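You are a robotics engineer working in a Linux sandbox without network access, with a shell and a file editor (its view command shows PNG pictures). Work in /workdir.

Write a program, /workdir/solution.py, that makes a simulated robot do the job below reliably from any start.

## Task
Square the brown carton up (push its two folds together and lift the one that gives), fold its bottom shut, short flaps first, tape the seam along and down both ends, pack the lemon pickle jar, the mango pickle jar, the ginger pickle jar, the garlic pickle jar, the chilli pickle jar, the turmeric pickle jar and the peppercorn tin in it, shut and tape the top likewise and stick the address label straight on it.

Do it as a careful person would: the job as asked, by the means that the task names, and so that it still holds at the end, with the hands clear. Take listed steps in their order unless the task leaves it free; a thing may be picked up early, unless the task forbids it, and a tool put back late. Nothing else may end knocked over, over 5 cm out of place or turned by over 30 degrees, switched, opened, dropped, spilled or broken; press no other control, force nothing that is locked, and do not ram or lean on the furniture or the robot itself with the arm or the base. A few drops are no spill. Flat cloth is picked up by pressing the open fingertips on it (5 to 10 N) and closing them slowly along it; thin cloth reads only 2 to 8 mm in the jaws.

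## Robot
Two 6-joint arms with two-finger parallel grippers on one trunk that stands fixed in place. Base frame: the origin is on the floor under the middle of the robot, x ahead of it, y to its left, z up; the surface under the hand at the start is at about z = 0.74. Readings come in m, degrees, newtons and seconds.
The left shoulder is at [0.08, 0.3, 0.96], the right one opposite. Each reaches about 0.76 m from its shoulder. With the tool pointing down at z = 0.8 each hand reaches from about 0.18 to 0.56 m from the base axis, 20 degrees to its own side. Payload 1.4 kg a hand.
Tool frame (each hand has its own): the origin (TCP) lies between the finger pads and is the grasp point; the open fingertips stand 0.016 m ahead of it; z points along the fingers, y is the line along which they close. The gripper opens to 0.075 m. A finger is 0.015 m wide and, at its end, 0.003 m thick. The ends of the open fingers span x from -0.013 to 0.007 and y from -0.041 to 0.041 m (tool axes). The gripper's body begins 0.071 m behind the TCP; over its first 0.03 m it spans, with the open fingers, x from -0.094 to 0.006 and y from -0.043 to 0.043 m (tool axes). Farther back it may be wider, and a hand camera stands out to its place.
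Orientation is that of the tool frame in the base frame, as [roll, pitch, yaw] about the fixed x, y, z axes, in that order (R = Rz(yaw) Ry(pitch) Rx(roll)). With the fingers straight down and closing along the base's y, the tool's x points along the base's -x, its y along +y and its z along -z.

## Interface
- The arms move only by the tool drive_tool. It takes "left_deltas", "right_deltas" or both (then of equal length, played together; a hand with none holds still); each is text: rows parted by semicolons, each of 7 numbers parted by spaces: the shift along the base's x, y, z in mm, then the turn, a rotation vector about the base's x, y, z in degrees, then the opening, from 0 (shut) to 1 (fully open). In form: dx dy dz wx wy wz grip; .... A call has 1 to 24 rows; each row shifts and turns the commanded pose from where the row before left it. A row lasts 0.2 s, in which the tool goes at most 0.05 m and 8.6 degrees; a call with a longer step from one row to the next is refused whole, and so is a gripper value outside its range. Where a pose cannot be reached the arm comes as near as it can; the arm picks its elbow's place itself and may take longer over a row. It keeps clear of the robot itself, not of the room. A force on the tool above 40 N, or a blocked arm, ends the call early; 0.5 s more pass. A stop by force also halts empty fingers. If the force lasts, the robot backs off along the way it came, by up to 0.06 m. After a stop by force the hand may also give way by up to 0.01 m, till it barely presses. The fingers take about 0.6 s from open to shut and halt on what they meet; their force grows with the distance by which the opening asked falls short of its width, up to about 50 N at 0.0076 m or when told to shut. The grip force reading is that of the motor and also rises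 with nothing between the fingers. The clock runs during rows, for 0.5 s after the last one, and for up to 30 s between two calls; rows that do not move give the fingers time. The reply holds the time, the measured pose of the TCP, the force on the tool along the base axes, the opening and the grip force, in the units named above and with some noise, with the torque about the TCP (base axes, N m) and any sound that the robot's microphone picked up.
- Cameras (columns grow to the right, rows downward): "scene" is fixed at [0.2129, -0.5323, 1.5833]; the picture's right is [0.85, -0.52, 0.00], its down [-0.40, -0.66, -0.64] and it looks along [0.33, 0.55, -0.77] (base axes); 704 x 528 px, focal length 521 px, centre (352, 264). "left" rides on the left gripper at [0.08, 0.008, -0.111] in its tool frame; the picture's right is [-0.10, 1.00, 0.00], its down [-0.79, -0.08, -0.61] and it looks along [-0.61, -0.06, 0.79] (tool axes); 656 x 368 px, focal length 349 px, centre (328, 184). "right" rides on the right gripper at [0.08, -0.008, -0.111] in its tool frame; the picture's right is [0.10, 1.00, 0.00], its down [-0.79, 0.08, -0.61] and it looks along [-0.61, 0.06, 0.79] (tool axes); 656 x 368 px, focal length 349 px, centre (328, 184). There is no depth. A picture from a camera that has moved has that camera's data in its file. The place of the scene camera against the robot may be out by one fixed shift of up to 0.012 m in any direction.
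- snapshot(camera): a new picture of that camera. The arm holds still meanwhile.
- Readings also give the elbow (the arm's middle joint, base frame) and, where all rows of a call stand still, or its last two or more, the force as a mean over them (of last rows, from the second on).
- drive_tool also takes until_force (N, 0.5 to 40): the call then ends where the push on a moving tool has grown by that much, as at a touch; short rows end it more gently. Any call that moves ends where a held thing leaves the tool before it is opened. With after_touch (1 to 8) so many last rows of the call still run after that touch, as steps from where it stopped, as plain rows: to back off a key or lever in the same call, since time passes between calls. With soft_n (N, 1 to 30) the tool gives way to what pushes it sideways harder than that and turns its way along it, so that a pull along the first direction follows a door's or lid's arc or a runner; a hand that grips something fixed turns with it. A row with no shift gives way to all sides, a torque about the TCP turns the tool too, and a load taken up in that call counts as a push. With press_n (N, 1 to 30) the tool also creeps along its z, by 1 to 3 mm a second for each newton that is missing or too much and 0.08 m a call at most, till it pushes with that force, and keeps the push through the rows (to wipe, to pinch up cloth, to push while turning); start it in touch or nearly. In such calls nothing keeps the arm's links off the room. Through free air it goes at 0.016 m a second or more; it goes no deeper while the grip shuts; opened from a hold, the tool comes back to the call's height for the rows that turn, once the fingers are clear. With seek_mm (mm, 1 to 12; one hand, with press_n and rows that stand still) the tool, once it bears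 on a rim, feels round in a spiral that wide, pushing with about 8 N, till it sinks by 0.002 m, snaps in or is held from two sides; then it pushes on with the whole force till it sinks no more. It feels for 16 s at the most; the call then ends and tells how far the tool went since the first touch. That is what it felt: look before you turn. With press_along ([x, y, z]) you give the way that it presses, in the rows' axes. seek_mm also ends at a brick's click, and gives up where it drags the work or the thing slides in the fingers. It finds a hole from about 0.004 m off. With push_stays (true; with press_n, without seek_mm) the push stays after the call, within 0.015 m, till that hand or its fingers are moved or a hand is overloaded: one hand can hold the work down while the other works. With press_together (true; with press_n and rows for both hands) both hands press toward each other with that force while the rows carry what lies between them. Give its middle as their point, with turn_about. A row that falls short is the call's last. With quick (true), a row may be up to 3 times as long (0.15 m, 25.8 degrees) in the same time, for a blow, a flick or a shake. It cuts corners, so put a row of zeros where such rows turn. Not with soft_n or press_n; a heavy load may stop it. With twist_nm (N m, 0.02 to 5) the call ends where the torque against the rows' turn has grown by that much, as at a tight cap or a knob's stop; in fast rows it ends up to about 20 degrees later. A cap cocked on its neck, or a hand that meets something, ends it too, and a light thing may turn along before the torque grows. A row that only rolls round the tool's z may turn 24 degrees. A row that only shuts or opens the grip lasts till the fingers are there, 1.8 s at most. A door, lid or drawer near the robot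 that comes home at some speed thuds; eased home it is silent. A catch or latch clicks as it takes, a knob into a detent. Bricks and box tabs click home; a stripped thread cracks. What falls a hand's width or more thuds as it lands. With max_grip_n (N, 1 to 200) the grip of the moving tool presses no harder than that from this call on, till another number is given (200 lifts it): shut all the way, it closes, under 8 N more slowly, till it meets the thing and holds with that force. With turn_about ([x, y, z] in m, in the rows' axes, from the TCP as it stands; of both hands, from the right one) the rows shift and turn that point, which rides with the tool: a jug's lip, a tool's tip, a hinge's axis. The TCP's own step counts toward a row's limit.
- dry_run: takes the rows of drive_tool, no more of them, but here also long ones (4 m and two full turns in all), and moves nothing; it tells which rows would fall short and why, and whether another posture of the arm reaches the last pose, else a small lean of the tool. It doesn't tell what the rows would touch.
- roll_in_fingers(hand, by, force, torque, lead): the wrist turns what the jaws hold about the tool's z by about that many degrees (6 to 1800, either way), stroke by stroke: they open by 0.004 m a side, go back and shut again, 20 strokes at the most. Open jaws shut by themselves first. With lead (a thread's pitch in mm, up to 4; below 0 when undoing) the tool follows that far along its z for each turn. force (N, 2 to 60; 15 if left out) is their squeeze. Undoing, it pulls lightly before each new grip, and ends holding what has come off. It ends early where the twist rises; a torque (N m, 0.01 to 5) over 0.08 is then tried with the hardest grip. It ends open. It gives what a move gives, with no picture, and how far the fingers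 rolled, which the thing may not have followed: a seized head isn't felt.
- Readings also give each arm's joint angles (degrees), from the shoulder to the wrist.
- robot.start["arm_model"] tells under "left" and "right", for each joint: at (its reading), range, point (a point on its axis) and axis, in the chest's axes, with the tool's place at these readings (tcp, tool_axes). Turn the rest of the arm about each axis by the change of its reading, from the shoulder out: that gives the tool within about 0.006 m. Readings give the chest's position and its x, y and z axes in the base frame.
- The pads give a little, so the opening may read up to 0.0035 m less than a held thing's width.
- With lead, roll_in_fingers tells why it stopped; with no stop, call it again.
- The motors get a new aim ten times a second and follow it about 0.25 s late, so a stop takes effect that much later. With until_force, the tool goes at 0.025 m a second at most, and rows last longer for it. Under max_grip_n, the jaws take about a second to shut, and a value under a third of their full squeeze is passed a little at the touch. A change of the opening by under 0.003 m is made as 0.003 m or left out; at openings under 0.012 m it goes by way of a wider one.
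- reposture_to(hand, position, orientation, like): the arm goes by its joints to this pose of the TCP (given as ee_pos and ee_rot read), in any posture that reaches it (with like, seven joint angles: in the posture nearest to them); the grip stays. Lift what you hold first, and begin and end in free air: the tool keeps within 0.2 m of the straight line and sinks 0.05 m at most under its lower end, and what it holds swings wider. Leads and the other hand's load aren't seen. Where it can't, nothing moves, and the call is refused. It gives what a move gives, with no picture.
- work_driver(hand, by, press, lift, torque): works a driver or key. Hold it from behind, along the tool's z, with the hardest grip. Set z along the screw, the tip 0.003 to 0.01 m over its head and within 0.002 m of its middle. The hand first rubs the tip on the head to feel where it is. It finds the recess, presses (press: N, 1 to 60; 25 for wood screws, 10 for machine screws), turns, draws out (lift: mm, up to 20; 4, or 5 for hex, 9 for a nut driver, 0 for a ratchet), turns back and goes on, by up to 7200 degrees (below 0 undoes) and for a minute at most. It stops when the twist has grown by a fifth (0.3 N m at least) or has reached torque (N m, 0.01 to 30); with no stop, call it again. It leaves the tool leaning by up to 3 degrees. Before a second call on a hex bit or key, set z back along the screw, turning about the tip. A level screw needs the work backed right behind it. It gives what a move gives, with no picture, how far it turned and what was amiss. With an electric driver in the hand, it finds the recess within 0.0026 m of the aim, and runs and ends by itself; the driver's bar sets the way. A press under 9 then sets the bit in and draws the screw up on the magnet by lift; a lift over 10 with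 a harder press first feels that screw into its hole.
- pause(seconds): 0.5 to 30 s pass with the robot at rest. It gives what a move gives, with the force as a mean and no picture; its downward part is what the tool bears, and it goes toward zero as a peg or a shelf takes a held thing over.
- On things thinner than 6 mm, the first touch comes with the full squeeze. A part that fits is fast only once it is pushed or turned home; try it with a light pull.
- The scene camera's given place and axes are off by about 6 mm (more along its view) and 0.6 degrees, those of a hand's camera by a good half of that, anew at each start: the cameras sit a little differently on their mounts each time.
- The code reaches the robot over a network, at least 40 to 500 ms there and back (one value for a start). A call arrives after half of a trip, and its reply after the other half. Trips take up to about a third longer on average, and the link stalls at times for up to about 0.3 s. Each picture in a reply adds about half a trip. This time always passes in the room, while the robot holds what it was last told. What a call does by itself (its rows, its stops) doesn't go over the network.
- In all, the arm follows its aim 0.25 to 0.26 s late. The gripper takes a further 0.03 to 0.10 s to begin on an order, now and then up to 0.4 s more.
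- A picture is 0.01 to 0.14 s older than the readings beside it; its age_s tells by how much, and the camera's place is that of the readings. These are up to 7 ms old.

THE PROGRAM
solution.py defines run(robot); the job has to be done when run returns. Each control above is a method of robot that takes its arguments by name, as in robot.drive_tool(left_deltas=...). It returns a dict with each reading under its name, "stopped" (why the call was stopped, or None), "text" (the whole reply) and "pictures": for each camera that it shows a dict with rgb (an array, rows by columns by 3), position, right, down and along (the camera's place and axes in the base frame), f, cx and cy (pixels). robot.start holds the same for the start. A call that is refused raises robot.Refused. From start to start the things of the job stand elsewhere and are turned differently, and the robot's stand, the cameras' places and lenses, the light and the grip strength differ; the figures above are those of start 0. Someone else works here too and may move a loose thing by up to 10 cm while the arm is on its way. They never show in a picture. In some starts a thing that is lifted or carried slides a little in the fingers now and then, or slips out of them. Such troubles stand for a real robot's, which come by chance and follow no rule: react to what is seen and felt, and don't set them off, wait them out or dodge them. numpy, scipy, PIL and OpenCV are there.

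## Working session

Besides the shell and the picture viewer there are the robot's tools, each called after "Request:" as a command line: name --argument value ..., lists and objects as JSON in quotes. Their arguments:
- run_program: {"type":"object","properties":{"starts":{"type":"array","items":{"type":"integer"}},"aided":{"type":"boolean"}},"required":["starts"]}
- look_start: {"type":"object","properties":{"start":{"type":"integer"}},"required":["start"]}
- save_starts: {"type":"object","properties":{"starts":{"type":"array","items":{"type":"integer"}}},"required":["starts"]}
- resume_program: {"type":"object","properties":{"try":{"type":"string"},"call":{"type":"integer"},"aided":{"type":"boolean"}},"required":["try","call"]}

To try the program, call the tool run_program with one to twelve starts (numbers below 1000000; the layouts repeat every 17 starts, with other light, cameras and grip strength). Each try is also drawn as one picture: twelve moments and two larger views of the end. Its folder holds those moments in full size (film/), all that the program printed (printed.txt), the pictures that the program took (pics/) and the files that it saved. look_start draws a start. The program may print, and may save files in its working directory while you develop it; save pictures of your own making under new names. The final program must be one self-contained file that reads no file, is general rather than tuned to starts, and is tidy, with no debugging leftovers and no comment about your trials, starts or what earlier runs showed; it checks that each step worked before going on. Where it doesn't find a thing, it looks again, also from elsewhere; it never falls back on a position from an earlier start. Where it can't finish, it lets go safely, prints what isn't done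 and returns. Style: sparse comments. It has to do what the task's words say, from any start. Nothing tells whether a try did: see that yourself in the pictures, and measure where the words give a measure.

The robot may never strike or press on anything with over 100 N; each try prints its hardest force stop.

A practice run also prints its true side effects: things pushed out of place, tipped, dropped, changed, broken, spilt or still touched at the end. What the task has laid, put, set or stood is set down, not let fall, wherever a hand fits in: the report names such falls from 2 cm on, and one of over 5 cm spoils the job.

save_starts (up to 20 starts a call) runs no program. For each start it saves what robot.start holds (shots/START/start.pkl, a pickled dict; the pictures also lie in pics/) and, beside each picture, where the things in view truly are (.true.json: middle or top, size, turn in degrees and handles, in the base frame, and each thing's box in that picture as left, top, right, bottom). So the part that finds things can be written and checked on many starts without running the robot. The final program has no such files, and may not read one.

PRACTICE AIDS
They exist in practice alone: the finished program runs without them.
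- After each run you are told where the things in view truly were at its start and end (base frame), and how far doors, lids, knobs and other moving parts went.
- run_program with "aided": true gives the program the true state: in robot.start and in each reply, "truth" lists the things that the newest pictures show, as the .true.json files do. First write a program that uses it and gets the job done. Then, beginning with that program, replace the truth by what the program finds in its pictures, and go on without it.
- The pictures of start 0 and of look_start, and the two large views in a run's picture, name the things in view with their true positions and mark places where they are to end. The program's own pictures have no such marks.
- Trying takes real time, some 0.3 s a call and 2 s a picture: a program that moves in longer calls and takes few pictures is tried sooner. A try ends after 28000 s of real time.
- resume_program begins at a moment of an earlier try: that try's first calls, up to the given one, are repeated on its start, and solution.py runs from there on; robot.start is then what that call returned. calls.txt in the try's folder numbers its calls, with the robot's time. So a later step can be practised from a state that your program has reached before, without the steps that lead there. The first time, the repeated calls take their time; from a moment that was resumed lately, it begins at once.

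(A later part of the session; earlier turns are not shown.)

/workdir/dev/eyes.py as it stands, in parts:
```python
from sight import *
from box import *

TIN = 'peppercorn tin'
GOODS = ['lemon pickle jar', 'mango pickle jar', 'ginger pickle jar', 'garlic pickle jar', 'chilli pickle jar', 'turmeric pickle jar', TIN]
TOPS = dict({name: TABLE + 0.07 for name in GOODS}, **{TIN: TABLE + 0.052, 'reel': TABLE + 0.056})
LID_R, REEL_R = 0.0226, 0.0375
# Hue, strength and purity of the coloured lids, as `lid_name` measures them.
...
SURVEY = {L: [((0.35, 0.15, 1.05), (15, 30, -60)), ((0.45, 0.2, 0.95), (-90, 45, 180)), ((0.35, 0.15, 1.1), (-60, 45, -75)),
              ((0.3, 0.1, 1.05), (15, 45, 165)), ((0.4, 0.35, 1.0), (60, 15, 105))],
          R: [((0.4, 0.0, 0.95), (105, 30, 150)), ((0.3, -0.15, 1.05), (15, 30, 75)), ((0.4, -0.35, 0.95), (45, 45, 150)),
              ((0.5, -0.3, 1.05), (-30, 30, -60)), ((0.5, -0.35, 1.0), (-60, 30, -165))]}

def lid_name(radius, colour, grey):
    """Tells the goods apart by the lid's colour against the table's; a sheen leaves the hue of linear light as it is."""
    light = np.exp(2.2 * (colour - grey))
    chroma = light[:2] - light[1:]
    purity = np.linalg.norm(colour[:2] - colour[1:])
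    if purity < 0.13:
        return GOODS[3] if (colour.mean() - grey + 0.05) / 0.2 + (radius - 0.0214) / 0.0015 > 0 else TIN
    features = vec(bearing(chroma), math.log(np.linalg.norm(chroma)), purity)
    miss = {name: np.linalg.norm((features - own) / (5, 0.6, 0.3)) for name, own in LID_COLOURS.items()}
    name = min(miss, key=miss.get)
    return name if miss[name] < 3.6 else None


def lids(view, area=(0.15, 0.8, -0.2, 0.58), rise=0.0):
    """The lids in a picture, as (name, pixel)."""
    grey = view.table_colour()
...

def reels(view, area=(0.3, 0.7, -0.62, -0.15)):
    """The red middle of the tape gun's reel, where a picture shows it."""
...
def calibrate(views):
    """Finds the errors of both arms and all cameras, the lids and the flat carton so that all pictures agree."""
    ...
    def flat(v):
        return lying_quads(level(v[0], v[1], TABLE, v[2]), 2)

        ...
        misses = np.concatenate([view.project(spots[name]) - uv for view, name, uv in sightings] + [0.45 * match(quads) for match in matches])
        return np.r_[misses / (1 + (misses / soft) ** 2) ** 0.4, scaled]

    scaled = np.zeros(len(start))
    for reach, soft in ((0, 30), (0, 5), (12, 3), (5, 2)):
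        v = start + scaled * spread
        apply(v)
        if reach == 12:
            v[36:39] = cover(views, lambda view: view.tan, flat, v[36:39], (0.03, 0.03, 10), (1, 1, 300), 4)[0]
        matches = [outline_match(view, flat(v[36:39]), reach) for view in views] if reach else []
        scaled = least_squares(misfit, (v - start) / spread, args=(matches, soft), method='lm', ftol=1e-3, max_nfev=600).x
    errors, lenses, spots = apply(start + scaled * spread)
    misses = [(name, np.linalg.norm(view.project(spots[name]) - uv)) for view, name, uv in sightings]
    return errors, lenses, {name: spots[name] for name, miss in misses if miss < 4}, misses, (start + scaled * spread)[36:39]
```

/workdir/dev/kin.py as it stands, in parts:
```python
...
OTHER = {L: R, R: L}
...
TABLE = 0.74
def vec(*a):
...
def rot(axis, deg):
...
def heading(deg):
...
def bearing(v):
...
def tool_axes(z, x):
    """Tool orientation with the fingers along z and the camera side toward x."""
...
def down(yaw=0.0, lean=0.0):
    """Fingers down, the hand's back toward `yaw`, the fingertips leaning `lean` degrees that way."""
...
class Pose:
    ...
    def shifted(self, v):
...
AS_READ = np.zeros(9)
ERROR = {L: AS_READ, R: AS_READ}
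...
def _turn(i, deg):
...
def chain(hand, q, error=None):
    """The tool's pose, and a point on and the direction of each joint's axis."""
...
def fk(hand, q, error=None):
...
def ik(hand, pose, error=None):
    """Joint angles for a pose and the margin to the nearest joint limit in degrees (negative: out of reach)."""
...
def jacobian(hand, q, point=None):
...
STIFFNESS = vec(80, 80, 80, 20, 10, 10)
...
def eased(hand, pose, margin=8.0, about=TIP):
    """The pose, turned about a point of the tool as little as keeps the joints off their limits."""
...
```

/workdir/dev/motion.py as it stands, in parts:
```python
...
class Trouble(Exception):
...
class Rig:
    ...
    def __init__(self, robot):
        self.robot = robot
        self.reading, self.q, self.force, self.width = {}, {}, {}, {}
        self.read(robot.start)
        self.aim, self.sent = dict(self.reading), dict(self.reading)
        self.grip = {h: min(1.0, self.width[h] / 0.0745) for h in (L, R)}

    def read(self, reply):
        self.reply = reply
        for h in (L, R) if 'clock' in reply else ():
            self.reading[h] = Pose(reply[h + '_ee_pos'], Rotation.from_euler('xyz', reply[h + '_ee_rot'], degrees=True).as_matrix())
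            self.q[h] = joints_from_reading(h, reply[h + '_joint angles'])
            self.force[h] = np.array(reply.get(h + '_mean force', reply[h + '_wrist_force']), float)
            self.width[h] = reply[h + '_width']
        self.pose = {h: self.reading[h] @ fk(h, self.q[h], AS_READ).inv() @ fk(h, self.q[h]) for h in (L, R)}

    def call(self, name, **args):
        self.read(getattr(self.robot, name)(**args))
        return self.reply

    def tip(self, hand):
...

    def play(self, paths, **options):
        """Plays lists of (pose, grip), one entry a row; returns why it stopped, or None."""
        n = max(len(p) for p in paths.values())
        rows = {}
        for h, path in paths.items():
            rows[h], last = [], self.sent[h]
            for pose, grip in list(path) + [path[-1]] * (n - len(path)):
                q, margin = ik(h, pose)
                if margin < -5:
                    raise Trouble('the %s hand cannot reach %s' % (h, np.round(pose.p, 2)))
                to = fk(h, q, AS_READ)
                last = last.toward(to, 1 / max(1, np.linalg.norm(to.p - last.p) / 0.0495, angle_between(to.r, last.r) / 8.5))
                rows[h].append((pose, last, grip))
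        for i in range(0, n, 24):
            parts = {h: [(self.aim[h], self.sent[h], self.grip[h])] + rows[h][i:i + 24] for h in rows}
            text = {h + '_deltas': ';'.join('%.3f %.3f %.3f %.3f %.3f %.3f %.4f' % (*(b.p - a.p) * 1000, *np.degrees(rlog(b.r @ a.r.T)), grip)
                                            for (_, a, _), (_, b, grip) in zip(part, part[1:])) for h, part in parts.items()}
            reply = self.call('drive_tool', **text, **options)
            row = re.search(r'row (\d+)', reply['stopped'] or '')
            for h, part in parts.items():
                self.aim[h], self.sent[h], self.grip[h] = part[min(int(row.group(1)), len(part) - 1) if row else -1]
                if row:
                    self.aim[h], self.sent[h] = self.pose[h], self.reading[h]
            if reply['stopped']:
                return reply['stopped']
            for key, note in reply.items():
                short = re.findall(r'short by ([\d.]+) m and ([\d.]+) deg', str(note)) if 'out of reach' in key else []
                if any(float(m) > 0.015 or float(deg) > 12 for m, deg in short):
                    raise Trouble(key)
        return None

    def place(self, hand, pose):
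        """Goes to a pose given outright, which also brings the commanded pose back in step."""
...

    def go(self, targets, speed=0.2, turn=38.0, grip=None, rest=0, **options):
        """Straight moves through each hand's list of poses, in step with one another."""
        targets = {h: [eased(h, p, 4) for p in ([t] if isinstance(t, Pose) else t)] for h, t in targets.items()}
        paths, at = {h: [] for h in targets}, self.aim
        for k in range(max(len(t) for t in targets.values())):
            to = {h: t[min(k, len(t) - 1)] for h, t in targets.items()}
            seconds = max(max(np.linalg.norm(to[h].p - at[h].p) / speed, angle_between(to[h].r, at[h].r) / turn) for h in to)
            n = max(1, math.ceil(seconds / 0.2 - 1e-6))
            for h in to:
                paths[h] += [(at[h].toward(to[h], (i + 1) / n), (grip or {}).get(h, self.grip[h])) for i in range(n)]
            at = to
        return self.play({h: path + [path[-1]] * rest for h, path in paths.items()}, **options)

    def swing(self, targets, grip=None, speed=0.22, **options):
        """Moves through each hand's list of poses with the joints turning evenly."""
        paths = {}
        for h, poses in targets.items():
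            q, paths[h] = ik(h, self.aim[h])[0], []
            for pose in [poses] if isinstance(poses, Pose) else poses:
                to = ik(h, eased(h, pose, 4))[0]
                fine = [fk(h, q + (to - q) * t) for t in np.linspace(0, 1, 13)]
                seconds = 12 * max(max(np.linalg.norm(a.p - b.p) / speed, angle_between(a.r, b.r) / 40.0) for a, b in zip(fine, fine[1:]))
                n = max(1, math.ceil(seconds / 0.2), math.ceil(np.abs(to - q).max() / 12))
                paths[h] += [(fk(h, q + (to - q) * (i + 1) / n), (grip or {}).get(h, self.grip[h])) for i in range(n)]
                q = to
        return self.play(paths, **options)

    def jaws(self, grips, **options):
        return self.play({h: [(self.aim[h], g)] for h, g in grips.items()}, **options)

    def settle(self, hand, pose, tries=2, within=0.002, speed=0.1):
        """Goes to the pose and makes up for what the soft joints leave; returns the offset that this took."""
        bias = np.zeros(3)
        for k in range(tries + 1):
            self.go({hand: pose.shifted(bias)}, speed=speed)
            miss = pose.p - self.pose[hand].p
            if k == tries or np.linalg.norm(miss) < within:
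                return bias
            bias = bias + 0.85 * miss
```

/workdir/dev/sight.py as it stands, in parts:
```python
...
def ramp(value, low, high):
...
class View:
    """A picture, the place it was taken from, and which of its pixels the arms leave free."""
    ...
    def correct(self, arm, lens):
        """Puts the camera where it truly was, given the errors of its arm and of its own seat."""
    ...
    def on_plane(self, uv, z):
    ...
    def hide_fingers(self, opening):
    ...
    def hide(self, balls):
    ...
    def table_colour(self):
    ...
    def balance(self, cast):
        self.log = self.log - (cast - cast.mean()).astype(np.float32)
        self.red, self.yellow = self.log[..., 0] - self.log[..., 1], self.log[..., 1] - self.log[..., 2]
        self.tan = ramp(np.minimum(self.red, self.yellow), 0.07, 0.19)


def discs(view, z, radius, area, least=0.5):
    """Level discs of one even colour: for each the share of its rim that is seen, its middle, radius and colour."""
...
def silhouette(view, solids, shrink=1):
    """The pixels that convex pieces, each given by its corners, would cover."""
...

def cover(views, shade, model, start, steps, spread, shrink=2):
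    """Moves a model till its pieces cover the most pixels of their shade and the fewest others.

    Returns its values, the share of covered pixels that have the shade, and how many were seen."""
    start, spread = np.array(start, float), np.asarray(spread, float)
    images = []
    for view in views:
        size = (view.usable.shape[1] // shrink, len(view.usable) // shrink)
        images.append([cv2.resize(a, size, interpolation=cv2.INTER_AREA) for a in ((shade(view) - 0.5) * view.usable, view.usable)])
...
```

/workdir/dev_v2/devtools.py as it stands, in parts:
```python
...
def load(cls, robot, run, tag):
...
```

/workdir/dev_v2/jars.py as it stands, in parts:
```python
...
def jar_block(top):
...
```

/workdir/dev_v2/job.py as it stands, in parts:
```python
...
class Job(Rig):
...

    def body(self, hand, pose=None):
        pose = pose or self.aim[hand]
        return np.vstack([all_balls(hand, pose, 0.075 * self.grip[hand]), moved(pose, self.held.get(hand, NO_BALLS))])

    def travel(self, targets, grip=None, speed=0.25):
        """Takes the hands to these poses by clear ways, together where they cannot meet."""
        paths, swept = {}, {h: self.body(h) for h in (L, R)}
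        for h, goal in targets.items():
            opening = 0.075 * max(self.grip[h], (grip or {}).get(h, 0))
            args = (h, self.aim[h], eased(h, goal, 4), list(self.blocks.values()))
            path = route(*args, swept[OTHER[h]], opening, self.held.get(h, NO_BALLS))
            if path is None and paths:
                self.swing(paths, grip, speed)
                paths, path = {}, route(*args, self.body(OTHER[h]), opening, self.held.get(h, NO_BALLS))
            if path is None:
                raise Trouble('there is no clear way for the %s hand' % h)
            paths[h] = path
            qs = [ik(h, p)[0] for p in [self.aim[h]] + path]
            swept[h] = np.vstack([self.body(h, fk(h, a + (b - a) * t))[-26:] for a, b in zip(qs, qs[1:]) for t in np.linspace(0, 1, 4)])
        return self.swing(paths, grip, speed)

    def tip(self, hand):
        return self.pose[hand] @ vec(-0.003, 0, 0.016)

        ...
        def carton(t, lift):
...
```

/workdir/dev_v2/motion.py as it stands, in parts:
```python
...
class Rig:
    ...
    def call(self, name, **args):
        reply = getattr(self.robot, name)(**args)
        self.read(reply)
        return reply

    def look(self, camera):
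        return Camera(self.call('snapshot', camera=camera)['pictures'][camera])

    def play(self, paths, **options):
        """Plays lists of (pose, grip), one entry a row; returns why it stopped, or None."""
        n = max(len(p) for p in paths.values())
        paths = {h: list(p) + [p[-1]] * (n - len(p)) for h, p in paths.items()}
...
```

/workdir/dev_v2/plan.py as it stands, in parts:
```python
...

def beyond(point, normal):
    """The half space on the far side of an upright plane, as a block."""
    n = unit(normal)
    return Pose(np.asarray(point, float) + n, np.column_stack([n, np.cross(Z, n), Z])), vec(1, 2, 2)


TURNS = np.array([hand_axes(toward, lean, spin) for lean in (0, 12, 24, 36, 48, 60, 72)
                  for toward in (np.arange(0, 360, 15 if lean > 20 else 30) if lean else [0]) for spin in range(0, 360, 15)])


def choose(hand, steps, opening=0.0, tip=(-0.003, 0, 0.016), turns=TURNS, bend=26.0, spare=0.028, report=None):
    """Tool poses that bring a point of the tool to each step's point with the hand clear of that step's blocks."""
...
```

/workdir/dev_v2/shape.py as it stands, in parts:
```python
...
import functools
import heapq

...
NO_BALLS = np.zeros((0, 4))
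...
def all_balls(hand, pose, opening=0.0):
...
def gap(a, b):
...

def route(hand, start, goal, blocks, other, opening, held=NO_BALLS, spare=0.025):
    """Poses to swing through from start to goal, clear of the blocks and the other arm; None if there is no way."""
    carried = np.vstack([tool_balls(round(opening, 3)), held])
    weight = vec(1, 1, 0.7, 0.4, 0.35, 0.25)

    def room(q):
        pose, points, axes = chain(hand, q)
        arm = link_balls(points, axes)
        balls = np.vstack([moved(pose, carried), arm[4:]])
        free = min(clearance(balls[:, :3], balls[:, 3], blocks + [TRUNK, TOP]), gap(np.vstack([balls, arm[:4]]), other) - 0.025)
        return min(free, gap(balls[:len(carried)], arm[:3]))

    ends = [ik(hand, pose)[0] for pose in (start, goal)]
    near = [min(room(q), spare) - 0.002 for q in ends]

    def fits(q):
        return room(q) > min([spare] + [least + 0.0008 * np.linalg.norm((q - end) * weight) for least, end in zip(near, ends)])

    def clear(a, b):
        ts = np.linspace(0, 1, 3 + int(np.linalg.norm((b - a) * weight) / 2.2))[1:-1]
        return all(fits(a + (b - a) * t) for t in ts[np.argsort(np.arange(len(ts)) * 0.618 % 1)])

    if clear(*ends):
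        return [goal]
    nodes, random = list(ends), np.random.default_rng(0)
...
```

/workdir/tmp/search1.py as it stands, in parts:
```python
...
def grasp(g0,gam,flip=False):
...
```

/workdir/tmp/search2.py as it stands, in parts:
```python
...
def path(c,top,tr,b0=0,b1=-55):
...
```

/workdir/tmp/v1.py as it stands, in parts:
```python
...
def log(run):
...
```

```bash
cd /workdir; cat solution.py | head -60; cat tmp/p.sh tmp/m.sh tmp/lg.py; ls tmp | head -100 | tr '\n' ' '
```

```text
import sys; sys.path.insert(0,'/workdir/dev')
from job import *
from devtools import *
import time
def run(robot):
    t0=time.time()
    g=Job(Spy(robot)); g.held={}
    g.blocks={'low':(Pose((0.5,0,0.74)),vec(0.4,1,0.1)),'board':(Pose((0.85,0,0.9)),vec(0.25,1,0.17)),'wall':beyond((0,0.47,0),Y)}
    g.place(L,g.pose[L]); g.place(R,g.pose[R])
    park={L:Pose((0.27,0.36,1.0),down(0)),R:Pose((0.2,-0.55,0.98),down(-60))}
    g.travel(park,grip={L:0,R:0}); g.look('scene')
    rnd=np.random.default_rng(int(abs(robot.start['right_ee_pos'][0])*1e4))
    for h,targets in ((L,[(0.45,0.28),(0.3,0.3),(0.58,0.25),(0.42,0.0),(0.45,0.2),(0.45,0.1),(0.5,0.3),(0.42,0.0)]),(R,[(0.42,-0.02),(0.45,-0.38),(0.65,-0.33),(0.42,-0.02),(0.45,-0.2),(0.45,0.05),(0.42,-0.1)])):
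        for t in targets:
            for k in range(3000):
                r=hand_axes(rnd.uniform(-180,180),rnd.uniform(0,45),rnd.uniform(-180,180)); m=Pose(r=r)@camera_mount(h)
                ray=m.r@unit((0,-0.2,1))
                if ray[2]>-0.65: continue
                eye=vec(*t,0.76)-ray*rnd.uniform(0.28,0.45); p=Pose(eye-m.p,r)
                if ik(h,p)[1]<10 or p.p[2]<0.89: continue
                b=all_balls(h,p)
                if clearance(b[:,:3],b[:,3],list(g.blocks.values()))<0.03 or clearance(b[:-11,:3],b[:-11,3],[TRUNK])<0.04 or gap(b,g.body(OTHER[h]))<0.05: continue
                try: g.travel({h:p})
                except Trouble as e: print(e); continue
                g.look(h); break
        g.travel({h:park[h]})
    print('real',time.time()-t0,time.strftime('%H:%M:%S'))
#!/bin/bash
# head of printed.txt of the newest run (the run's reply shows its tail), then a montage
run=$(ls -d /workdir/runs/* | tail -n 1); date +%H:%M; n=$1; shift
[ $n -gt 0 ] && cut -c1-170 $run/printed.txt | head -n $n
[ $# -gt 0 ] && /workdir/tmp/m.sh $(basename $run) "$@"
exit 0
#!/bin/bash
# usage: m.sh run cols scale idx...  (idx = indices into sorted pics excluding 000_)
run=$(ls -d /workdir/runs/$1*); cols=$2; sc=$3; shift 3
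python - "$run" "$cols" "$sc" "$@" <<'P'
import sys,glob
sys.path.insert(0,'/workdir/tmp')
from mont import mont
run=sys.argv[1]
fs=sorted(f for f in glob.glob(run+'/pics/*.png') if '/000_' not in f)
sel=[fs[int(i)] for i in sys.argv[4:] if -len(fs)<=int(i)<len(fs)] or fs
print(len(fs),[f.split('/')[-1] for f in sel])
mont(sel,'/workdir/tmp/m.png',int(sys.argv[2]),float(sys.argv[3]))
P
import sys,pickle,glob; sys.path.insert(0,'/workdir/dev')
from kin import *
np.set_printoptions(precision=3,suppress=True,linewidth=170)
run=sorted(glob.glob('/workdir/runs/%s*'%sys.argv[1]))[-1]; a0,a1=int(sys.argv[2]),int(sys.argv[3])
f=open(run+'/log.pkl','rb')
while True:
    try: n,name,a,r=pickle.load(f)
    except EOFError: break
    if a0<=n<=a1 and 'clock' in r:
        print(n,name[:5],'t%.1f'%r['clock'],*['%s%s F%s w%.3f'%(h[0],np.array(r[h+'_ee_pos']),np.round(r[h+'_wrist_force']),r[h+'_width']) for h in (L,R)],(r['stopped'] or '')[:60])
__pycache__ a.png a1.py a2.py a3.py a4.py a5.py b.png c.png c1.py cal.pkl chk1.py chk2.py d.png keep.pkl lay.py lg.py m.png m.sh mont.py o2 p.sh pick.py pick2.py scan1.py search1.py search2.py t.py v1.py v2.py v3.py v4.py v5.py v6.py 
```

```bash
cd /workdir; python - <<'E'
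import sys,pickle; sys.path.insert(0,'dev')
from kin import *
for r,t in (('071_start6','pressed'),('040_start6','hold'),('074_start6','taped')):
    try:
        n,d,m=pickle.load(open('runs/%s/state_%s.pkl'%(r,t),'rb')); print(r,m)
    except Exception as e: print(r,e)
E
cut -c1-150 runs/074_start6/printed.txt | head -48; cut -c1-170 runs/076_start6/printed.txt | head -20; python - <<'E'
import sys; sys.path.insert(0,'/workdir/tmp')
from v1 import *
for n,name,a,r in log('074_start6'):
    ks=[k for k in r if 'heard' in k or 'sound' in k]
    if ks: print(n,{k:r[k] for k in ks})
print(log('074_start6')[3][3]['text'][:900])
E
```

```text
071_start6 {'box': Pose([ 0.46   -0.0615  0.8375], z[0. 0. 1.] x[-0.774  0.633  0.   ])}
040_start6 {'box': Pose([ 0.4575 -0.0485  0.917 ], z[0. 0. 1.] x[-0.606  0.795  0.   ])}
074_start6 {'box': Pose([ 0.4575 -0.0625  0.838 ], z[0. 0. 1.] x[-0.787  0.617  0.   ])}
-0.170 -0.040 [-170.    1.  -33.] [-1. -1. -2.]
#565  walls [90.0] c[ 0.457 -0.062  0.79 ] u-38 tilt0 bt=89 ft=90 lt=90 rt=90 
-0.160 -0.050 [-157.    5.  -55.] [-4. -2. -4.]
-0.150 -0.050 [-145.    5.  -63.] [-3. -1. -5.]
-0.140 -0.050 [-138.   -0.  -53.] [-6. -3. -4.]
-0.130 -0.050 [-131.    0.  -53.] [-6. -3. -4.]
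-0.120 -0.050 [-131.   -0.  -50.] [-7. -4. -4.]
-0.110 -0.050 [-130.   -1.  -48.] [-7. -3. -4.]
  [572 drive_tool]  {'heard': 'rip'}
-0.130 -0.035 [-126.  -10.  -20.] [-2.  0. -4.]
-0.126 -0.015 [-127.   -6.  -19.] [-1.  1. -6.]
-0.126 -0.007 [-127.   -2.  -14.] [-2.  1. -7.]
-0.126 0.001 [-125.    0.   -2.] [-1.  2. -5.]
-0.126 0.009 [-93.   9.   8.] [ 0.  0. -5.]
  [577 drive_tool]  {'heard': 'rip'}
-0.093 0.010 [-85.   5.   7.] [-5. -2.  2.]
#579  walls [89.9] c[ 0.457 -0.062  0.79 ] u-38 tilt0 bt=90 ft=90 lt=90 rt=90 
  [580 drive_tool]  {'heard': 'rip'}
-0.050 0.003 [-66.  -9.  11.] [-2. -1.  5.]
#582  walls [89.9] c[ 0.457 -0.062  0.79 ] u-38 tilt0 bt=90 ft=90 lt=90 rt=90 
  [586 drive_tool]  {'heard': 'rip'}
-0.010 0.003 [-24. -10.  15.] [-3. -4.  3.]
  [587 drive_tool]  {'heard': 'rip, rip'}
0.030 0.003 [21. -9. 17.] [-2. -2.  4.]
  [588 drive_tool]  {'heard': 'rip'}
0.065 0.003 [60.  1. 17.] [-1.  1.  3.]
  [589 drive_tool]  {'heard': 'rip'}
0.090 0.003 [81.  4. 16.] [-3.  4.  3.]
#591  walls [89.9] c[ 0.457 -0.062  0.79 ] u-38 tilt0 bt=90 ft=90 lt=90 rt=90 
0.093 0.016 [95. -1. 17.] [-2.  1. -1.]
  [593 drive_tool]  {'heard': 'rip'}
0.101 0.016 [109.  -3.  17.] [-2.  2. -1.]
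0.109 0.016 [131.   5.  -1.] [-1.  1. -2.]
0.133 -0.012 [131.  12. -19.] [-2.  2. -2.]
  [596 drive_tool]  {'heard': 'rip'}
0.119 -0.010 [124.   6. -13.] [ 7.  1. -4.]
0.124 -0.010 [124.   5. -13.] [ 5.  4. -4.]
  [598 drive_tool]  {'heard': 'rip, snap, rip'}
0.124 -0.052 [125.  -1. -52.] [ 7.  0. -1.]
  [599 drive_tool]  {'heard': 'rip, snap'}
0.124 -0.052 [128.  -9. -46.] [ 8.  1. -4.]
0.152 -0.047 [144.  12. -52.] [-1.  2. -6.]
0.152 0.060 [147.   9.  46.] [ 0. -2. -6.]
0.000 0.080 [ 4.  7. 70.] [ 1.  3. -6.]
SAVED taped at call 612 t 879.1
hover s (array([-18.,  36.,  39.]), -3, 36, [0.846, 0.907]) [22. 35. 71.] [ 1. -2. -1.]
lay s (array([-19.,  33.,  33.]), -3, 36, [0.84, 0.903]) [22. 33. 64.] [ 1. -1.  1.]
lay s (array([-22.,  37.,  25.]), -4, 25, [0.84, 0.886]) [26. 35. 47.] [-3.  4.  1.]
lay s (array([-20.,  39.,  17.]), -4, 16, [0.84, 0.871]) [32. 36. 33.] [-1.  2.  1.]
lay s (array([-17.,  39.,  10.]), -4, 2, [0.84, 0.856]) [35. 36. 18.] [-1.  2.  1.]
laid r (array([-17.,  39.,  10.]), -4, 2, [0.84, 0.856]) [35. 36. 18.] [-1.  2.  1.]
SAVED laid at call 650 t 921.5
open r (array([-16.,  39.,   7.]), -4, 4, [0.84, 0.851]) [35. 37. 20.] [-1.  2.  0.]
back s (array([-16.,  39.,   7.]), -4, 3, [0.84, 0.849]) [50. 35. 24.] [-3.  5.  1.]
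back s (array([-16.,  39.,   3.]), -4, 1, [0.84, 0.842]) [70. 34. 24.] [-4.  7.  1.]
back s (array([-16.,  39.,   3.]), -4, 1, [0.84, 0.842]) [105.  35.  24.] [-3.  4.  1.]
free r (array([-16.,  39.,   3.]), -4, 1, [0.84, 0.842]) [106.  33.  76.] [ 3. -6. -1.]
free s (array([-16.,  39.,   3.]), -4, 1, [0.84, 0.842]) [106.  33.  76.] [ 3. -6. -1.]
SAVED free at call 661 t 931.1
572 {'heard': 'rip'}
577 {'heard': 'rip'}
580 {'heard': 'rip'}
586 {'heard': 'rip'}
587 {'heard': 'rip, rip'}
588 {'heard': 'rip'}
589 {'heard': 'rip'}
593 {'heard': 'rip'}
596 {'heard': 'rip'}
598 {'heard': 'rip, snap, rip'}
599 {'heard': 'rip, snap'}
clock: 808.4
left_ee_pos: [0.3833, -0.0153, 0.852]
left_ee_rot: [-177.9, 30.3, 142.3]
left_wrist_force: [-3.3, 1.8, 19.3]
left_moment: [-0.21, 0.05, -0.01]
left_width: 0.0446
left_gripper_force: 0.7
left_joint angles: [44.2, 27.6, 0.0, 102.7, 19.4, 91.2, 5.6]
left_elbow: [0.162, 0.2011, 1.194]
right_ee_pos: [0.6278, -0.1946, 0.966]
right_ee_rot: [169.4, 68.4, -138.3]
right_wrist_force: [4.8, -1.1, -3.9]
right_moment: [-0.03, 0.08, 0.04]
right_width: 0.0217
right_gripper_force: 59.3
right_joint angles: [-0.9, 37.4, 0.0, 80.5, 5.6, 41.0, -22.4]
right_elbow: [0.2397, -0.303, 1.17]
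right joints allow a turn about the tool's z of: [140.0, -90.0]
chest position: [-0.0001, -0.0, 0.96]
chest axes: [[1.0, 0.0, 0.0002], [0.0, 1.0, 0.0], [-0.0002, 0.0, 1.0]]
stops so far: 1
```

```bash
cd /workdir/dev; cp -r /workdir/dev /workdir/dev_v3; python - <<'E'
import re
s=open('sight.py').read()
s=s.replace('''        self.tan = ramp(np.minimum(self.red, self.yellow), 0.07, 0.19)
''','''        self.tan = ramp(np.minimum(self.red, self.yellow), 0.07, 0.19)
        self.crimson = ramp(self.red - self.yellow, 0.1, 0.5)
        self.dark = ramp(float(cast.mean()) - self.log.max(2), 0.45, 0.85)
''')
a=s.index('def cover(')
s=s[:a]+'''def cover(views, shade, model, starts, steps, spread, shrink=2, holes=0):
    """Moves a model till its pieces cover the most pixels of a shade and the fewest others; its last pieces may be holes.

    Returns its merit, its values, and the share of its pixels that agree."""
    images = []
    for view in views:
        size = (view.usable.shape[1] // shrink, len(view.usable) // shrink)
        images.append([cv2.resize(a, size, interpolation=cv2.INTER_AREA) for a in ((getattr(view, shade) - 0.5) * view.usable, view.usable)])

    def masks(v):
        solids = model(v)
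        for view in views:
            mask = silhouette(view, solids, shrink).astype(np.float32)
            yield mask - 2 * silhouette(view, solids[-holes:], shrink) if holes else mask

    def merit(v, start):
        return sum(np.vdot(image, mask) for (image, _), mask in zip(images, masks(v))) * shrink ** 2 - 8 * np.sum(((v - start) / spread) ** 2)

    v = start = max(np.array(starts, float), key=lambda v: merit(v, v))
    best = merit(v, v)
    for scale in (1, 0.5, 0.25, 0.1, 0.04):
        for _ in range(12):
            before = v
            for step in np.diag(steps) * scale:
                for trial in (v + step, v - step):
                    value = merit(trial, start)
                    if value > best:
                        v, best = trial, value
                        break
            if v is before:
                break
            value = merit(2 * v - before, start)
            if value > best:
                v, best = 2 * v - before, value
    seen = sum(np.vdot(usable, np.abs(mask)) for (_, usable), mask in zip(images, masks(v))) * shrink ** 2
    return best, v, 0.5 + merit(v, v) / max(seen, 1000)
'''
open('sight.py','w').write(s)

s=open('eyes.py').read()
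s=s.replace("cover(views, lambda view: view.tan, flat, v[36:39], (0.03, 0.03, 10), (1, 1, 300), 4)[0]","cover(views, 'tan', flat, [v[36:39]], (0.03, 0.03, 10), (1, 1, 300), 4)[1]")
s=s.replace("{name: spots[name] for name, miss in misses if miss < 4}, misses, (start","{name: spots[name] for name, miss in misses if miss < 4}, (start")
s=s.replace("from box import *\n","from box import *\nfrom gun import *\nfrom jars import *\n")
s=s.replace('''

def lid_name(''','''WATCH = {L: Pose((0.25, 0.3, 1.1), hand_axes(0, 45, 45)), R: Pose((0.4, -0.4, 1.1), hand_axes(30, 45, -45))}


def lid_name(''')
s+='''

class Eyes(Rig):
    """What stands where on the table, as the three cameras show it."""

    def __init__(self, robot):
        super().__init__(robot)
        self.jars, self.packed, self.guesses = {}, [], []
        self.carton = self.gun = self.label = None
        self.fixtures = [(Pose((0.5, 0, TABLE)), vec(0.4, 1, 0.1)), board(0.6), beyond(0.47 * Y, Y)]

    def obstacles(self):
        blocks = self.fixtures + [jar_block(top) for top in self.jars.values()] + (self.carton.blocks if self.carton else [])
        return blocks + ([gun_block(self.gun)] if self.gun else []) + ([label_block(self.label)] if self.label else [])

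    def shoot(self, name):
        view = View(name, self.call('snapshot', camera=name)['pictures'][name], self.q.get(name))
        if name in self.q:
            view.hide_fingers(self.width[name])
        return view

    def hide_arms(self, view):
        for hand in {L, R} - {view.name}:
            view.hide(self.body(hand, self.pose[hand]))
        return view

    def look(self, name):
        view = self.shoot(name)
        view.correct(ERROR.get(name), self.lenses[name])
        view.balance(self.casts[name])
        return self.hide_arms(view)

    def look_round(self, hand):
        """Views of a hand's half of the table from one place after another."""
        for point, axes in SURVEY[hand][::-1]:
            self.travel({OTHER[hand]: WATCH[OTHER[hand]], hand: Pose(vec(*point) + 0.03 * Z, hand_axes(*axes))})
            yield [self.look(hand), self.look('scene')]

    def survey(self):
        views = []
        for hand in (L, R):
            self.place(hand, self.pose[hand])
        for pair in zip(SURVEY[L][::-1], SURVEY[R]):
            self.travel({h: Pose(point, hand_axes(*axes)) for h, (point, axes) in zip((L, R), pair)}, grip={L: 0, R: 0}, rest=1)
            views += [self.hide_arms(self.shoot(h)) for h in (L, R)]
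        views.append(self.hide_arms(self.shoot('scene')))
        self.casts = {}
        for name in (L, R, 'scene'):
            colours = [view.table_colour() for view in views if view.name == name]
            self.casts[name] = np.median([c for c in colours if c is not None] or [np.full(3, 5.0)], 0)
        for view in views:
            view.balance(self.casts[view.name])
        errors, self.lenses, spots, place = calibrate(views)
        self.recalibrate(errors)
        self.jars = {name: spots[name] for name in GOODS if name in spots}
        self.carton = Carton(LYING, place, [2])
        if not self.fit_carton(views, [self.carton]):
            raise Trouble('the flat carton is not to be seen')
        self.find_gun(views)
        self.find_label(views)
        for name in GOODS:
            if name not in self.jars:
                self.find_jar(name)
        tops = np.array(list(self.jars.values()))
        self.fixtures = [board(max([0.62] + [x + 0.03 for x, y, _ in tops if abs(y) < 0.2])), beyond(max(0.49, tops[:, 1].max() + 0.05) * Y, Y),
                         (Pose((0.5, self.gun.p[1] - 0.45, TABLE)), vec(0.4, 0.3, 0.16))]

    def note_lids(self, view, area=(0.15, 0.8, -0.2, 0.58)):
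        """Updates the places of the goods on the table; returns the names of those seen."""
        seen = {}
        for name, uv in lids(view, area):
            same = [other for other, top in self.jars.items() if np.linalg.norm(view.on_plane(uv, top[2]) - top) < 0.018]
            name = same[0] if same else name
            if name not in self.packed and (same or name not in seen):
                seen[name] = view.on_plane(uv, TOPS[name])
        self.jars.update(seen)
        return seen

    def find_jar(self, name):
        for views in self.look_round(L):
            if any(name in self.note_lids(view) for view in views):
                return
        raise Trouble('the %s is not to be seen' % name)

    def find_gun(self, views, guess=None):
        for views in itertools.chain([views], self.look_round(R)):
            starts = [(*view.on_plane(uv, TOPS['reel'])[:2], yaw) for view in views for _, uv in reels(view) for yaw in range(-180, 180, 15)]
            starts += [(*(guess @ REEL)[:2], bearing(guess.r[:, 0]))] if guess else []
            if starts:
                _, v, share = cover(views, 'crimson', lambda v: gun_solids(gun_by_reel(*v)), starts, (0.008, 0.008, 4), (0.05, 0.05, 30), 1 + len(views) // 4)
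                self.report('gun', v, share)
                if share > 0.75:
                    self.gun = gun_by_reel(*v)
                    return
        raise Trouble('the tape gun is not to be seen')

    def find_label(self, views):
        starts = list(itertools.product(np.arange(0.58, 0.88, 0.025), np.arange(-0.52, -0.16, 0.025), (-25, 0, 25)))
        for views in itertools.chain([views], self.look_round(R)):
            views = [view for view in views if view.name != L]
            v = cover(views, 'dark', feeder_solids, starts, (0.02, 0.02, 15), (1, 1, 300), 6, holes=1)[1]
            _, v, share = cover(views, 'dark', feeder_solids, [v], (0.005, 0.005, 4), (1, 1, 300), holes=1)
            self.report('label', v, share)
            if share > 0.72:
                self.label = level(v[0], v[1], LABEL_Z, v[2])
                return
        raise Trouble('the address label is not to be seen')

    def fit_carton(self, views, guesses):
        """Takes over whichever guess at the carton can be brought to agree with the views best."""
        for view in views:
            view.hide([(*(top - Z * low), 0.028) for top in self.jars.values() for low in (0.012, 0.045)])
            view.hide(gun_balls(self.gun) if self.gun else [])
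        fits = []
        for guess in guesses:
            def model(v):
                return Carton(guess.stance, v[:3], v[3:]).quads

            v, flaps = np.r_[guess.place, guess.angles], len(guess.angles)
            v = cover(views, 'tan', model, [v], [0.02, 0.02, 10] + [0] * flaps, [0.02, 0.02, 15] + [1] * flaps, 4)[1]
            fits.append((*cover(views, 'tan', model, [v], [0.006, 0.006, 3] + [24] * flaps, [0.02, 0.02, 15] + [12] * flaps), guess.stance))
        _, v, share, stance = max(fits, key=lambda fit: fit[0])
        self.report('carton', v, share, stance)
        if share > 0.85:
            self.carton = Carton(stance, v[:3], v[3:])
            self.guesses = [self.carton]
        return share > 0.85

    def watch(self, *guesses):
        """Steps back and sees how the carton stands now; the guesses say what the last move may have made of it."""
        self.guesses += guesses
        self.travel(WATCH, grip={L: 0, R: 0}, rest=1)
        views = [self.look(name) for name in (L, R, 'scene')]
        if self.fit_carton(views, self.guesses):
            return views
        for more in self.look_round(R):
            if self.fit_carton(views + more, [guess.moved(guess.place + 0.06 * heading(a)) for guess in self.guesses for a in (0, 90, 180, 270)]):
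                return views
        raise Trouble('the carton does not stand as it should')

    def report(self, *what):
        pass
'''
open('eyes.py','w').write(s)

s=open('motion.py').read()
s=s.replace("from kin import *\nimport re","from kin import *\nfrom shape import *\nimport re\nimport itertools")
s=s.replace('''        self.grip = {h: min(1.0, self.width[h] / 0.0745) for h in (L, R)}
''','''        self.grip = {h: min(1.0, self.width[h] / 0.0745) for h in (L, R)}
        self.held, self.heard = {}, ''
''')
s=s.replace('''        self.read(getattr(self.robot, name)(**args))
        return self.reply
''','''        reply = getattr(self.robot, name)(**args)
        self.read(reply)
        self.heard += str(reply.get('heard', ''))
        return reply

    def recalibrate(self, errors):
        ERROR.update(errors)
        self.aim = {h: fk(h, ik(h, self.sent[h], AS_READ)[0]) for h in (L, R)}
        self.read({})
''')
s=s.replace("        self.reply = reply\n","")
s=s.replace("            self.force[h] = np.array(reply.get(h + '_mean force', reply[h + '_wrist_force']), float)\n","")
s=s.replace("self.reading, self.q, self.force, self.width = {}, {}, {}, {}","self.reading, self.q, self.width = {}, {}, {}")
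s=s.replace('''one entry a row; returns why it stopped, or None."""''','''one entry a row."""''')
s=s.replace('''            row = re.search(r'row (\\d+)', reply['stopped'] or '')
            for h, part in parts.items():
                self.aim[h], self.sent[h], self.grip[h] = part[min(int(row.group(1)), len(part) - 1) if row else -1]
                if row:
                    self.aim[h], self.sent[h] = self.pose[h], self.reading[h]
            if reply['stopped']:
                return reply['stopped']
''','''            for h, part in parts.items():
                self.aim[h], self.sent[h], self.grip[h] = (self.pose[h], self.reading[h], part[1][2]) if reply['stopped'] else part[-1]
            if reply['stopped']:
                raise Trouble(reply['stopped'])
''')
s=s.replace("                    raise Trouble(key)\n        return None\n","                    raise Trouble(key)\n")
s=s.replace("        return self.play({h: path + [path[-1]] * rest for h, path in paths.items()}, **options)","        self.play(paths, rest)")
s=s.replace("def go(self, targets, speed=0.2, turn=38.0, grip=None, rest=0, **options):","def go(self, targets, speed=0.2, turn=38.0, grip=None, rest=0):")
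s=s.replace("def swing(self, targets, grip=None, speed=0.22, **options):","def swing(self, targets, grip=None, rest=0, speed=0.22):")
s=s.replace("        return self.play(paths, **options)","        self.play(paths, rest)")
s=s.replace("def play(self, paths, **options):","def play(self, paths, rest=0, **options):").replace("n = max(len(p) for p in paths.values())","n = max(len(p) for p in paths.values()) + rest")
s=s.replace('''    def jaws(self, grips, **options):
        return self.play({h: [(self.aim[h], g)] for h, g in grips.items()}, **options)
''','''    def body(self, hand, pose=None):
        pose = pose or self.aim[hand]
        return np.vstack([moved(pose, self.held.get(hand, NO_BALLS)), all_balls(hand, pose, 0.075 * self.grip[hand])])

    def travel(self, targets, grip=None, rest=0):
        """Takes the hands to these poses by clear ways, together where they cannot meet."""
        targets = {h: eased(h, goal, 4) for h, goal in targets.items()}
        while targets:
            paths, swept = {}, {h: self.body(h) for h in (L, R)}
            for h, goal in targets.items():
                opening = 0.075 * max(self.grip[h], (grip or {}).get(h, 0))
                path = route(h, self.aim[h], goal, self.obstacles(), swept[OTHER[h]], opening, self.held.get(h, NO_BALLS))
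                if path:
                    paths[h], qs = path, [ik(h, pose)[0] for pose in [self.aim[h]] + path]
                    swept[h] = np.vstack([self.body(h, fk(h, a + (b - a) * t))[-26:] for a, b in zip(qs, qs[1:]) for t in np.linspace(0, 1, 4)])
            if not paths:
                raise Trouble('there is no clear way for the %s hand' % ' or the '.join(targets))
            self.swing(paths, grip, rest)
            targets = {h: goal for h, goal in targets.items() if h not in paths}

    def jaws(self, hand, grip, force=200):
        self.play({hand: [(self.aim[hand], grip)]}, max_grip_n=force)
''')
s=s.replace('''    def settle(self, hand, pose, tries=2, within=0.002, speed=0.1):
        """Goes to the pose and makes up for what the soft joints leave; returns the offset that this took."""
        bias = np.zeros(3)
        for k in range(tries + 1):
            self.go({hand: pose.shifted(bias)}, speed=speed)
            miss = pose.p - self.pose[hand].p
            if k == tries or np.linalg.norm(miss) < within:
''','''    def settle(self, hand, pose, tries=2, speed=0.1):
        """Goes to the pose and makes up for what the soft joints leave; returns the offset that this took."""
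        bias = np.zeros(3)
        for k in range(tries + 1):
            self.go({hand: pose.shifted(bias)}, speed=speed)
            miss = pose.p - self.pose[hand].p
            if k == tries or np.linalg.norm(miss) < 0.002:
''')
open('motion.py','w').write(s)

s=open('shape.py').read()
s=s.replace('''def route(''','''def beyond(point, normal):
    """The half space on the far side of an upright plane, as a block."""
    return Pose(point + normal, np.column_stack([normal, np.cross(Z, normal), Z])), vec(1, 2, 2)


def board(foot):
    """The instruction board at the back of the table, as a block."""
    return Pose((foot + 0.25, 0, 0.9), rot(Y, 8)), vec(0.23, 0.24, 0.18)


def route(''')
s=s.replace("    near = [min(room(q), spare) - 0.002 for q in ends]\n","    near = [min(room(q), spare) - 0.002 for q in ends]\n    if gap(moved(goal, carried), other) < 0:\n        return None\n")
open('shape.py','w').write(s)
E
cat > box.py <<'E'
from kin import *
from kin import _turn
from shape import *
HALF_L, HALF_W, WALL, FLAP = 0.11, 0.08, 0.096, 0.08
ENDS, SIDES = (X, -X), (Y, -Y)
LYING, BOTTOM_UP, ON_END, UPRIGHT = 'lying', 'bottom up', 'on end', 'upright'
# Where the carton stands (x, y, heading of its seam) for both hands to reach its bottom, its inside and its top.
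BOTTOM_WORK, TURNING, PACKING, TOP_WORK = (0.455, -0.045, 127), (0.46, -0.06, 146), (0.375, 0.05, 143), (0.457, -0.06, 141)
LABEL_Z = TABLE + 0.075


def hand_axes(toward, lean, spin=0.0):
    return down(toward, lean) @ rot(Z, spin)


def level(x, y, z, yaw):
    return Pose((x, y, z), _turn(2, yaw))


def flap_frame(box, out, angle):
    """A flap's frame: origin mid-hinge, x along the hinge, y toward its free edge, z out of its outer face."""
    a = math.radians(angle)
    hinge = out * (HALF_L - 0.002) - 0.004 * Z if out[0] else out * (HALF_W - 0.002)
    up, normal = Z * math.cos(a) - out * math.sin(a), out * math.cos(a) + Z * math.sin(a)
    return box @ Pose(hinge, np.column_stack([(-out[1], out[0], 0), up, normal]))


def standing_quads(angles, depth):
    quads = []
    for out, angle in zip(ENDS + SIDES, angles):
        a = math.radians(angle)
        hinge = out * HALF_L - 0.004 * Z if out[0] else out * HALF_W
        half = (HALF_W if out[0] else HALF_L) * vec(-out[1], out[0], 0)
        edge = hinge + (FLAP + 0.001) * (Z * math.cos(a) - out * math.sin(a))
        low = hinge * vec(1, 1, 0) - depth * Z
        quads += [(low - half, low + half, hinge + half, hinge - half), (hinge - 0.97 * half, hinge + 0.97 * half, edge + 0.97 * half, edge - 0.97 * half)]
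    return np.array(quads + [(*quads[0][:2], *quads[2][:2])])


def lying_quads(angle):
    a = math.radians(angle)
    rise = 2 * HALF_W * vec(-math.cos(a), 0, math.sin(a)) + 0.003 * Z
    ring = [vec(HALF_L, 0, 0.003), vec(-HALF_L, 0, 0.003), vec(-HALF_L, 0, 0.003) + rise, vec(HALF_L, 0, 0.003) + rise]
    wide = [(WALL / 2 + FLAP + extra) * Y for extra in (0.001, -0.003) * 2]
    return np.array([(p - w, p + w, q + w, q - w) for p, q, w in zip(ring, ring[1:] + ring[:1], wide)])


class Carton:
    """How and where the carton stands, with the angles of its upper flaps or, while it lies, of its short walls.

    Its frame lies in the middle of the upper rim, or of the wall that it lies on, with x along the long walls."""

    def __init__(self, stance, place, angles=(0, 0, 0, 0)):
        self.stance, self.place, self.angles = stance, np.array(place, float), np.array(angles, float)
        depth = WALL + (FLAP + 0.001 if stance == BOTTOM_UP else 0.002)
        self.frame = level(place[0], place[1], TABLE + {LYING: 0, ON_END: HALF_L}.get(stance, depth), place[2])
        if stance == ON_END:
            self.frame = self.frame @ Pose(r=rot(Y, 90))
        self.quads = self.frame @ (lying_quads(*angles) if stance == LYING else standing_quads(angles, depth))

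    def moved(self, place):
        return Carton(self.stance, place, self.angles)

    def folded(self, *angles):
        return Carton(self.stance, self.place, angles)

    def near(self, place, within, turned):
        return np.linalg.norm(self.place[:2] - place[:2]) < within and abs(self.place[2] - place[2]) < turned

    @functools.cached_property
    def blocks(self):
        sides = [(q.mean(0), q[1] - q[0], q[3] - q[0]) for q in self.quads]
        return [(Pose(middle, tool_axes(np.cross(a, b), a)), vec(np.linalg.norm(a), np.linalg.norm(b), 0.005) / 2) for middle, a, b in sides]


def corners(xs, ys, zs):
    return np.array(list(itertools.product(xs, ys, zs)))


def feeder_solids(v):
    """The dark feeder and the label on it, whose middle and heading are given."""
    label = level(v[0], v[1], LABEL_Z, v[2])
    return [label @ corners((-0.027, 0.082), (-0.058, 0.058), (TABLE - LABEL_Z, -0.001)), label @ corners((-0.057, 0.057), (-0.038, 0.038), [0])]


def label_block(label):
    return label @ Pose((0.012, 0, -0.037)), vec(0.07, 0.058, 0.038)
E
sed -i 's/^import heapq/import heapq\nimport itertools/' shape.py
sed -i 's/return lying_quads(level(v\[0\], v\[1\], TABLE, v\[2\]), 2)/return Carton(LYING, v, [2]).quads/' eyes.py
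cat > gun.py <<'E'
from box import *

# The tape gun's frame lies in the middle of its handle, x toward the roller, z along the reel's axle.
ROLLER, REEL, REEL_R = vec(0.237, -0.046, 0), vec(0.128, 0.025, 0.027), 0.0375
REEL_RIM = np.array([REEL + REEL_R * heading(a) for a in range(0, 360, 20)])
GUN_BALLS = np.array([(x, 0, 0, 0.022) for x in (-0.05, -0.015, 0.015, 0.05)] + [(*(REEL + 0.028 * heading(a))[:2], 0, 0.032) for a in range(0, 360, 60)]
                     + [(0.2, -0.015, 0, 0.03), (0.234, -0.033, 0.014, 0.016), (0.234, -0.033, -0.014, 0.016)])


def handle_grip(along, slant, camera, deep):
    return Pose((along, 0, -deep), tool_axes(rot(Y, -slant) @ -Z, camera))


# The tool in the gun's frame: to turn the gun on the table, to take it for taping, and as it then sits.
TURN_GRIP, TAPE_GRIP, HOLD = handle_grip(0.015, 0, -X, 0.008), handle_grip(0.05, 20, X, 0.008), handle_grip(0.05, 20, X, 0.003)


def gun_by_reel(x, y, yaw):
    return level(x, y, TABLE + 0.029, yaw) @ Pose(-REEL * vec(1, 1, 0))


def gun_solids(gun):
    """The red parts of the gun."""
    return [gun @ corners((-0.06, 0.065), (-0.011, 0.011), (-0.017, 0.017)), gun @ REEL_RIM]


def gun_block(gun):
    return gun @ Pose((0.095, 0.01, 0)), vec(0.16, 0.07, 0.03)


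def gun_at(point, travel, tilt):
    """The upright gun with its roller at a point, tilted forward along its travel."""
    r = rot(Z, travel) @ rot(Y, -tilt) @ np.column_stack([-Z, -X, Y])
    return Pose(point - r @ ROLLER, r)


def gun_command(gun, force=(0, 0, 0)):
    """The right tool's command that carries the gun at this pose, its roller pushing with the force."""
    q = ik(R, gun @ HOLD)[0]
    torque = jacobian(R, q, gun @ vec(0.115, 0.015, 0))[:3].T @ vec(0, 0, 4.0) + jacobian(R, q, gun @ ROLLER)[:3].T @ np.asarray(force, float)
    return fk(R, q + np.degrees(torque / STIFFNESS))
E
sed -i 's/gun_balls(self.gun) if self.gun/moved(self.gun, GUN_BALLS) if self.gun/; s/^LID_R, REEL_R = 0.0226, 0.0375/LID_R = 0.0226/' eyes.py
python - <<'E'
import sys,importlib.util
from gun import *
sp=importlib.util.spec_from_file_location('og','/workdir/dev_v3/gun.py');og=importlib.util.module_from_spec(sp);sp.loader.exec_module(og)
a=gun_at(vec(1,2,3),127,-40);b=og.gun_at(vec(1,2,3),127,-40);print(np.abs(a.r-b.r).max(),a.p-b.p, np.abs(HOLD.r-og.HOLD.r).max(),HOLD.p-og.HOLD.p,np.abs(TURN_GRIP.r-og.grasp(0.015,0,0,deep=0.008).r).max())
E
```

```text
2.220446049250313e-16 [0. 0. 0.] 0.0 [0. 0. 0.] 0.0
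```

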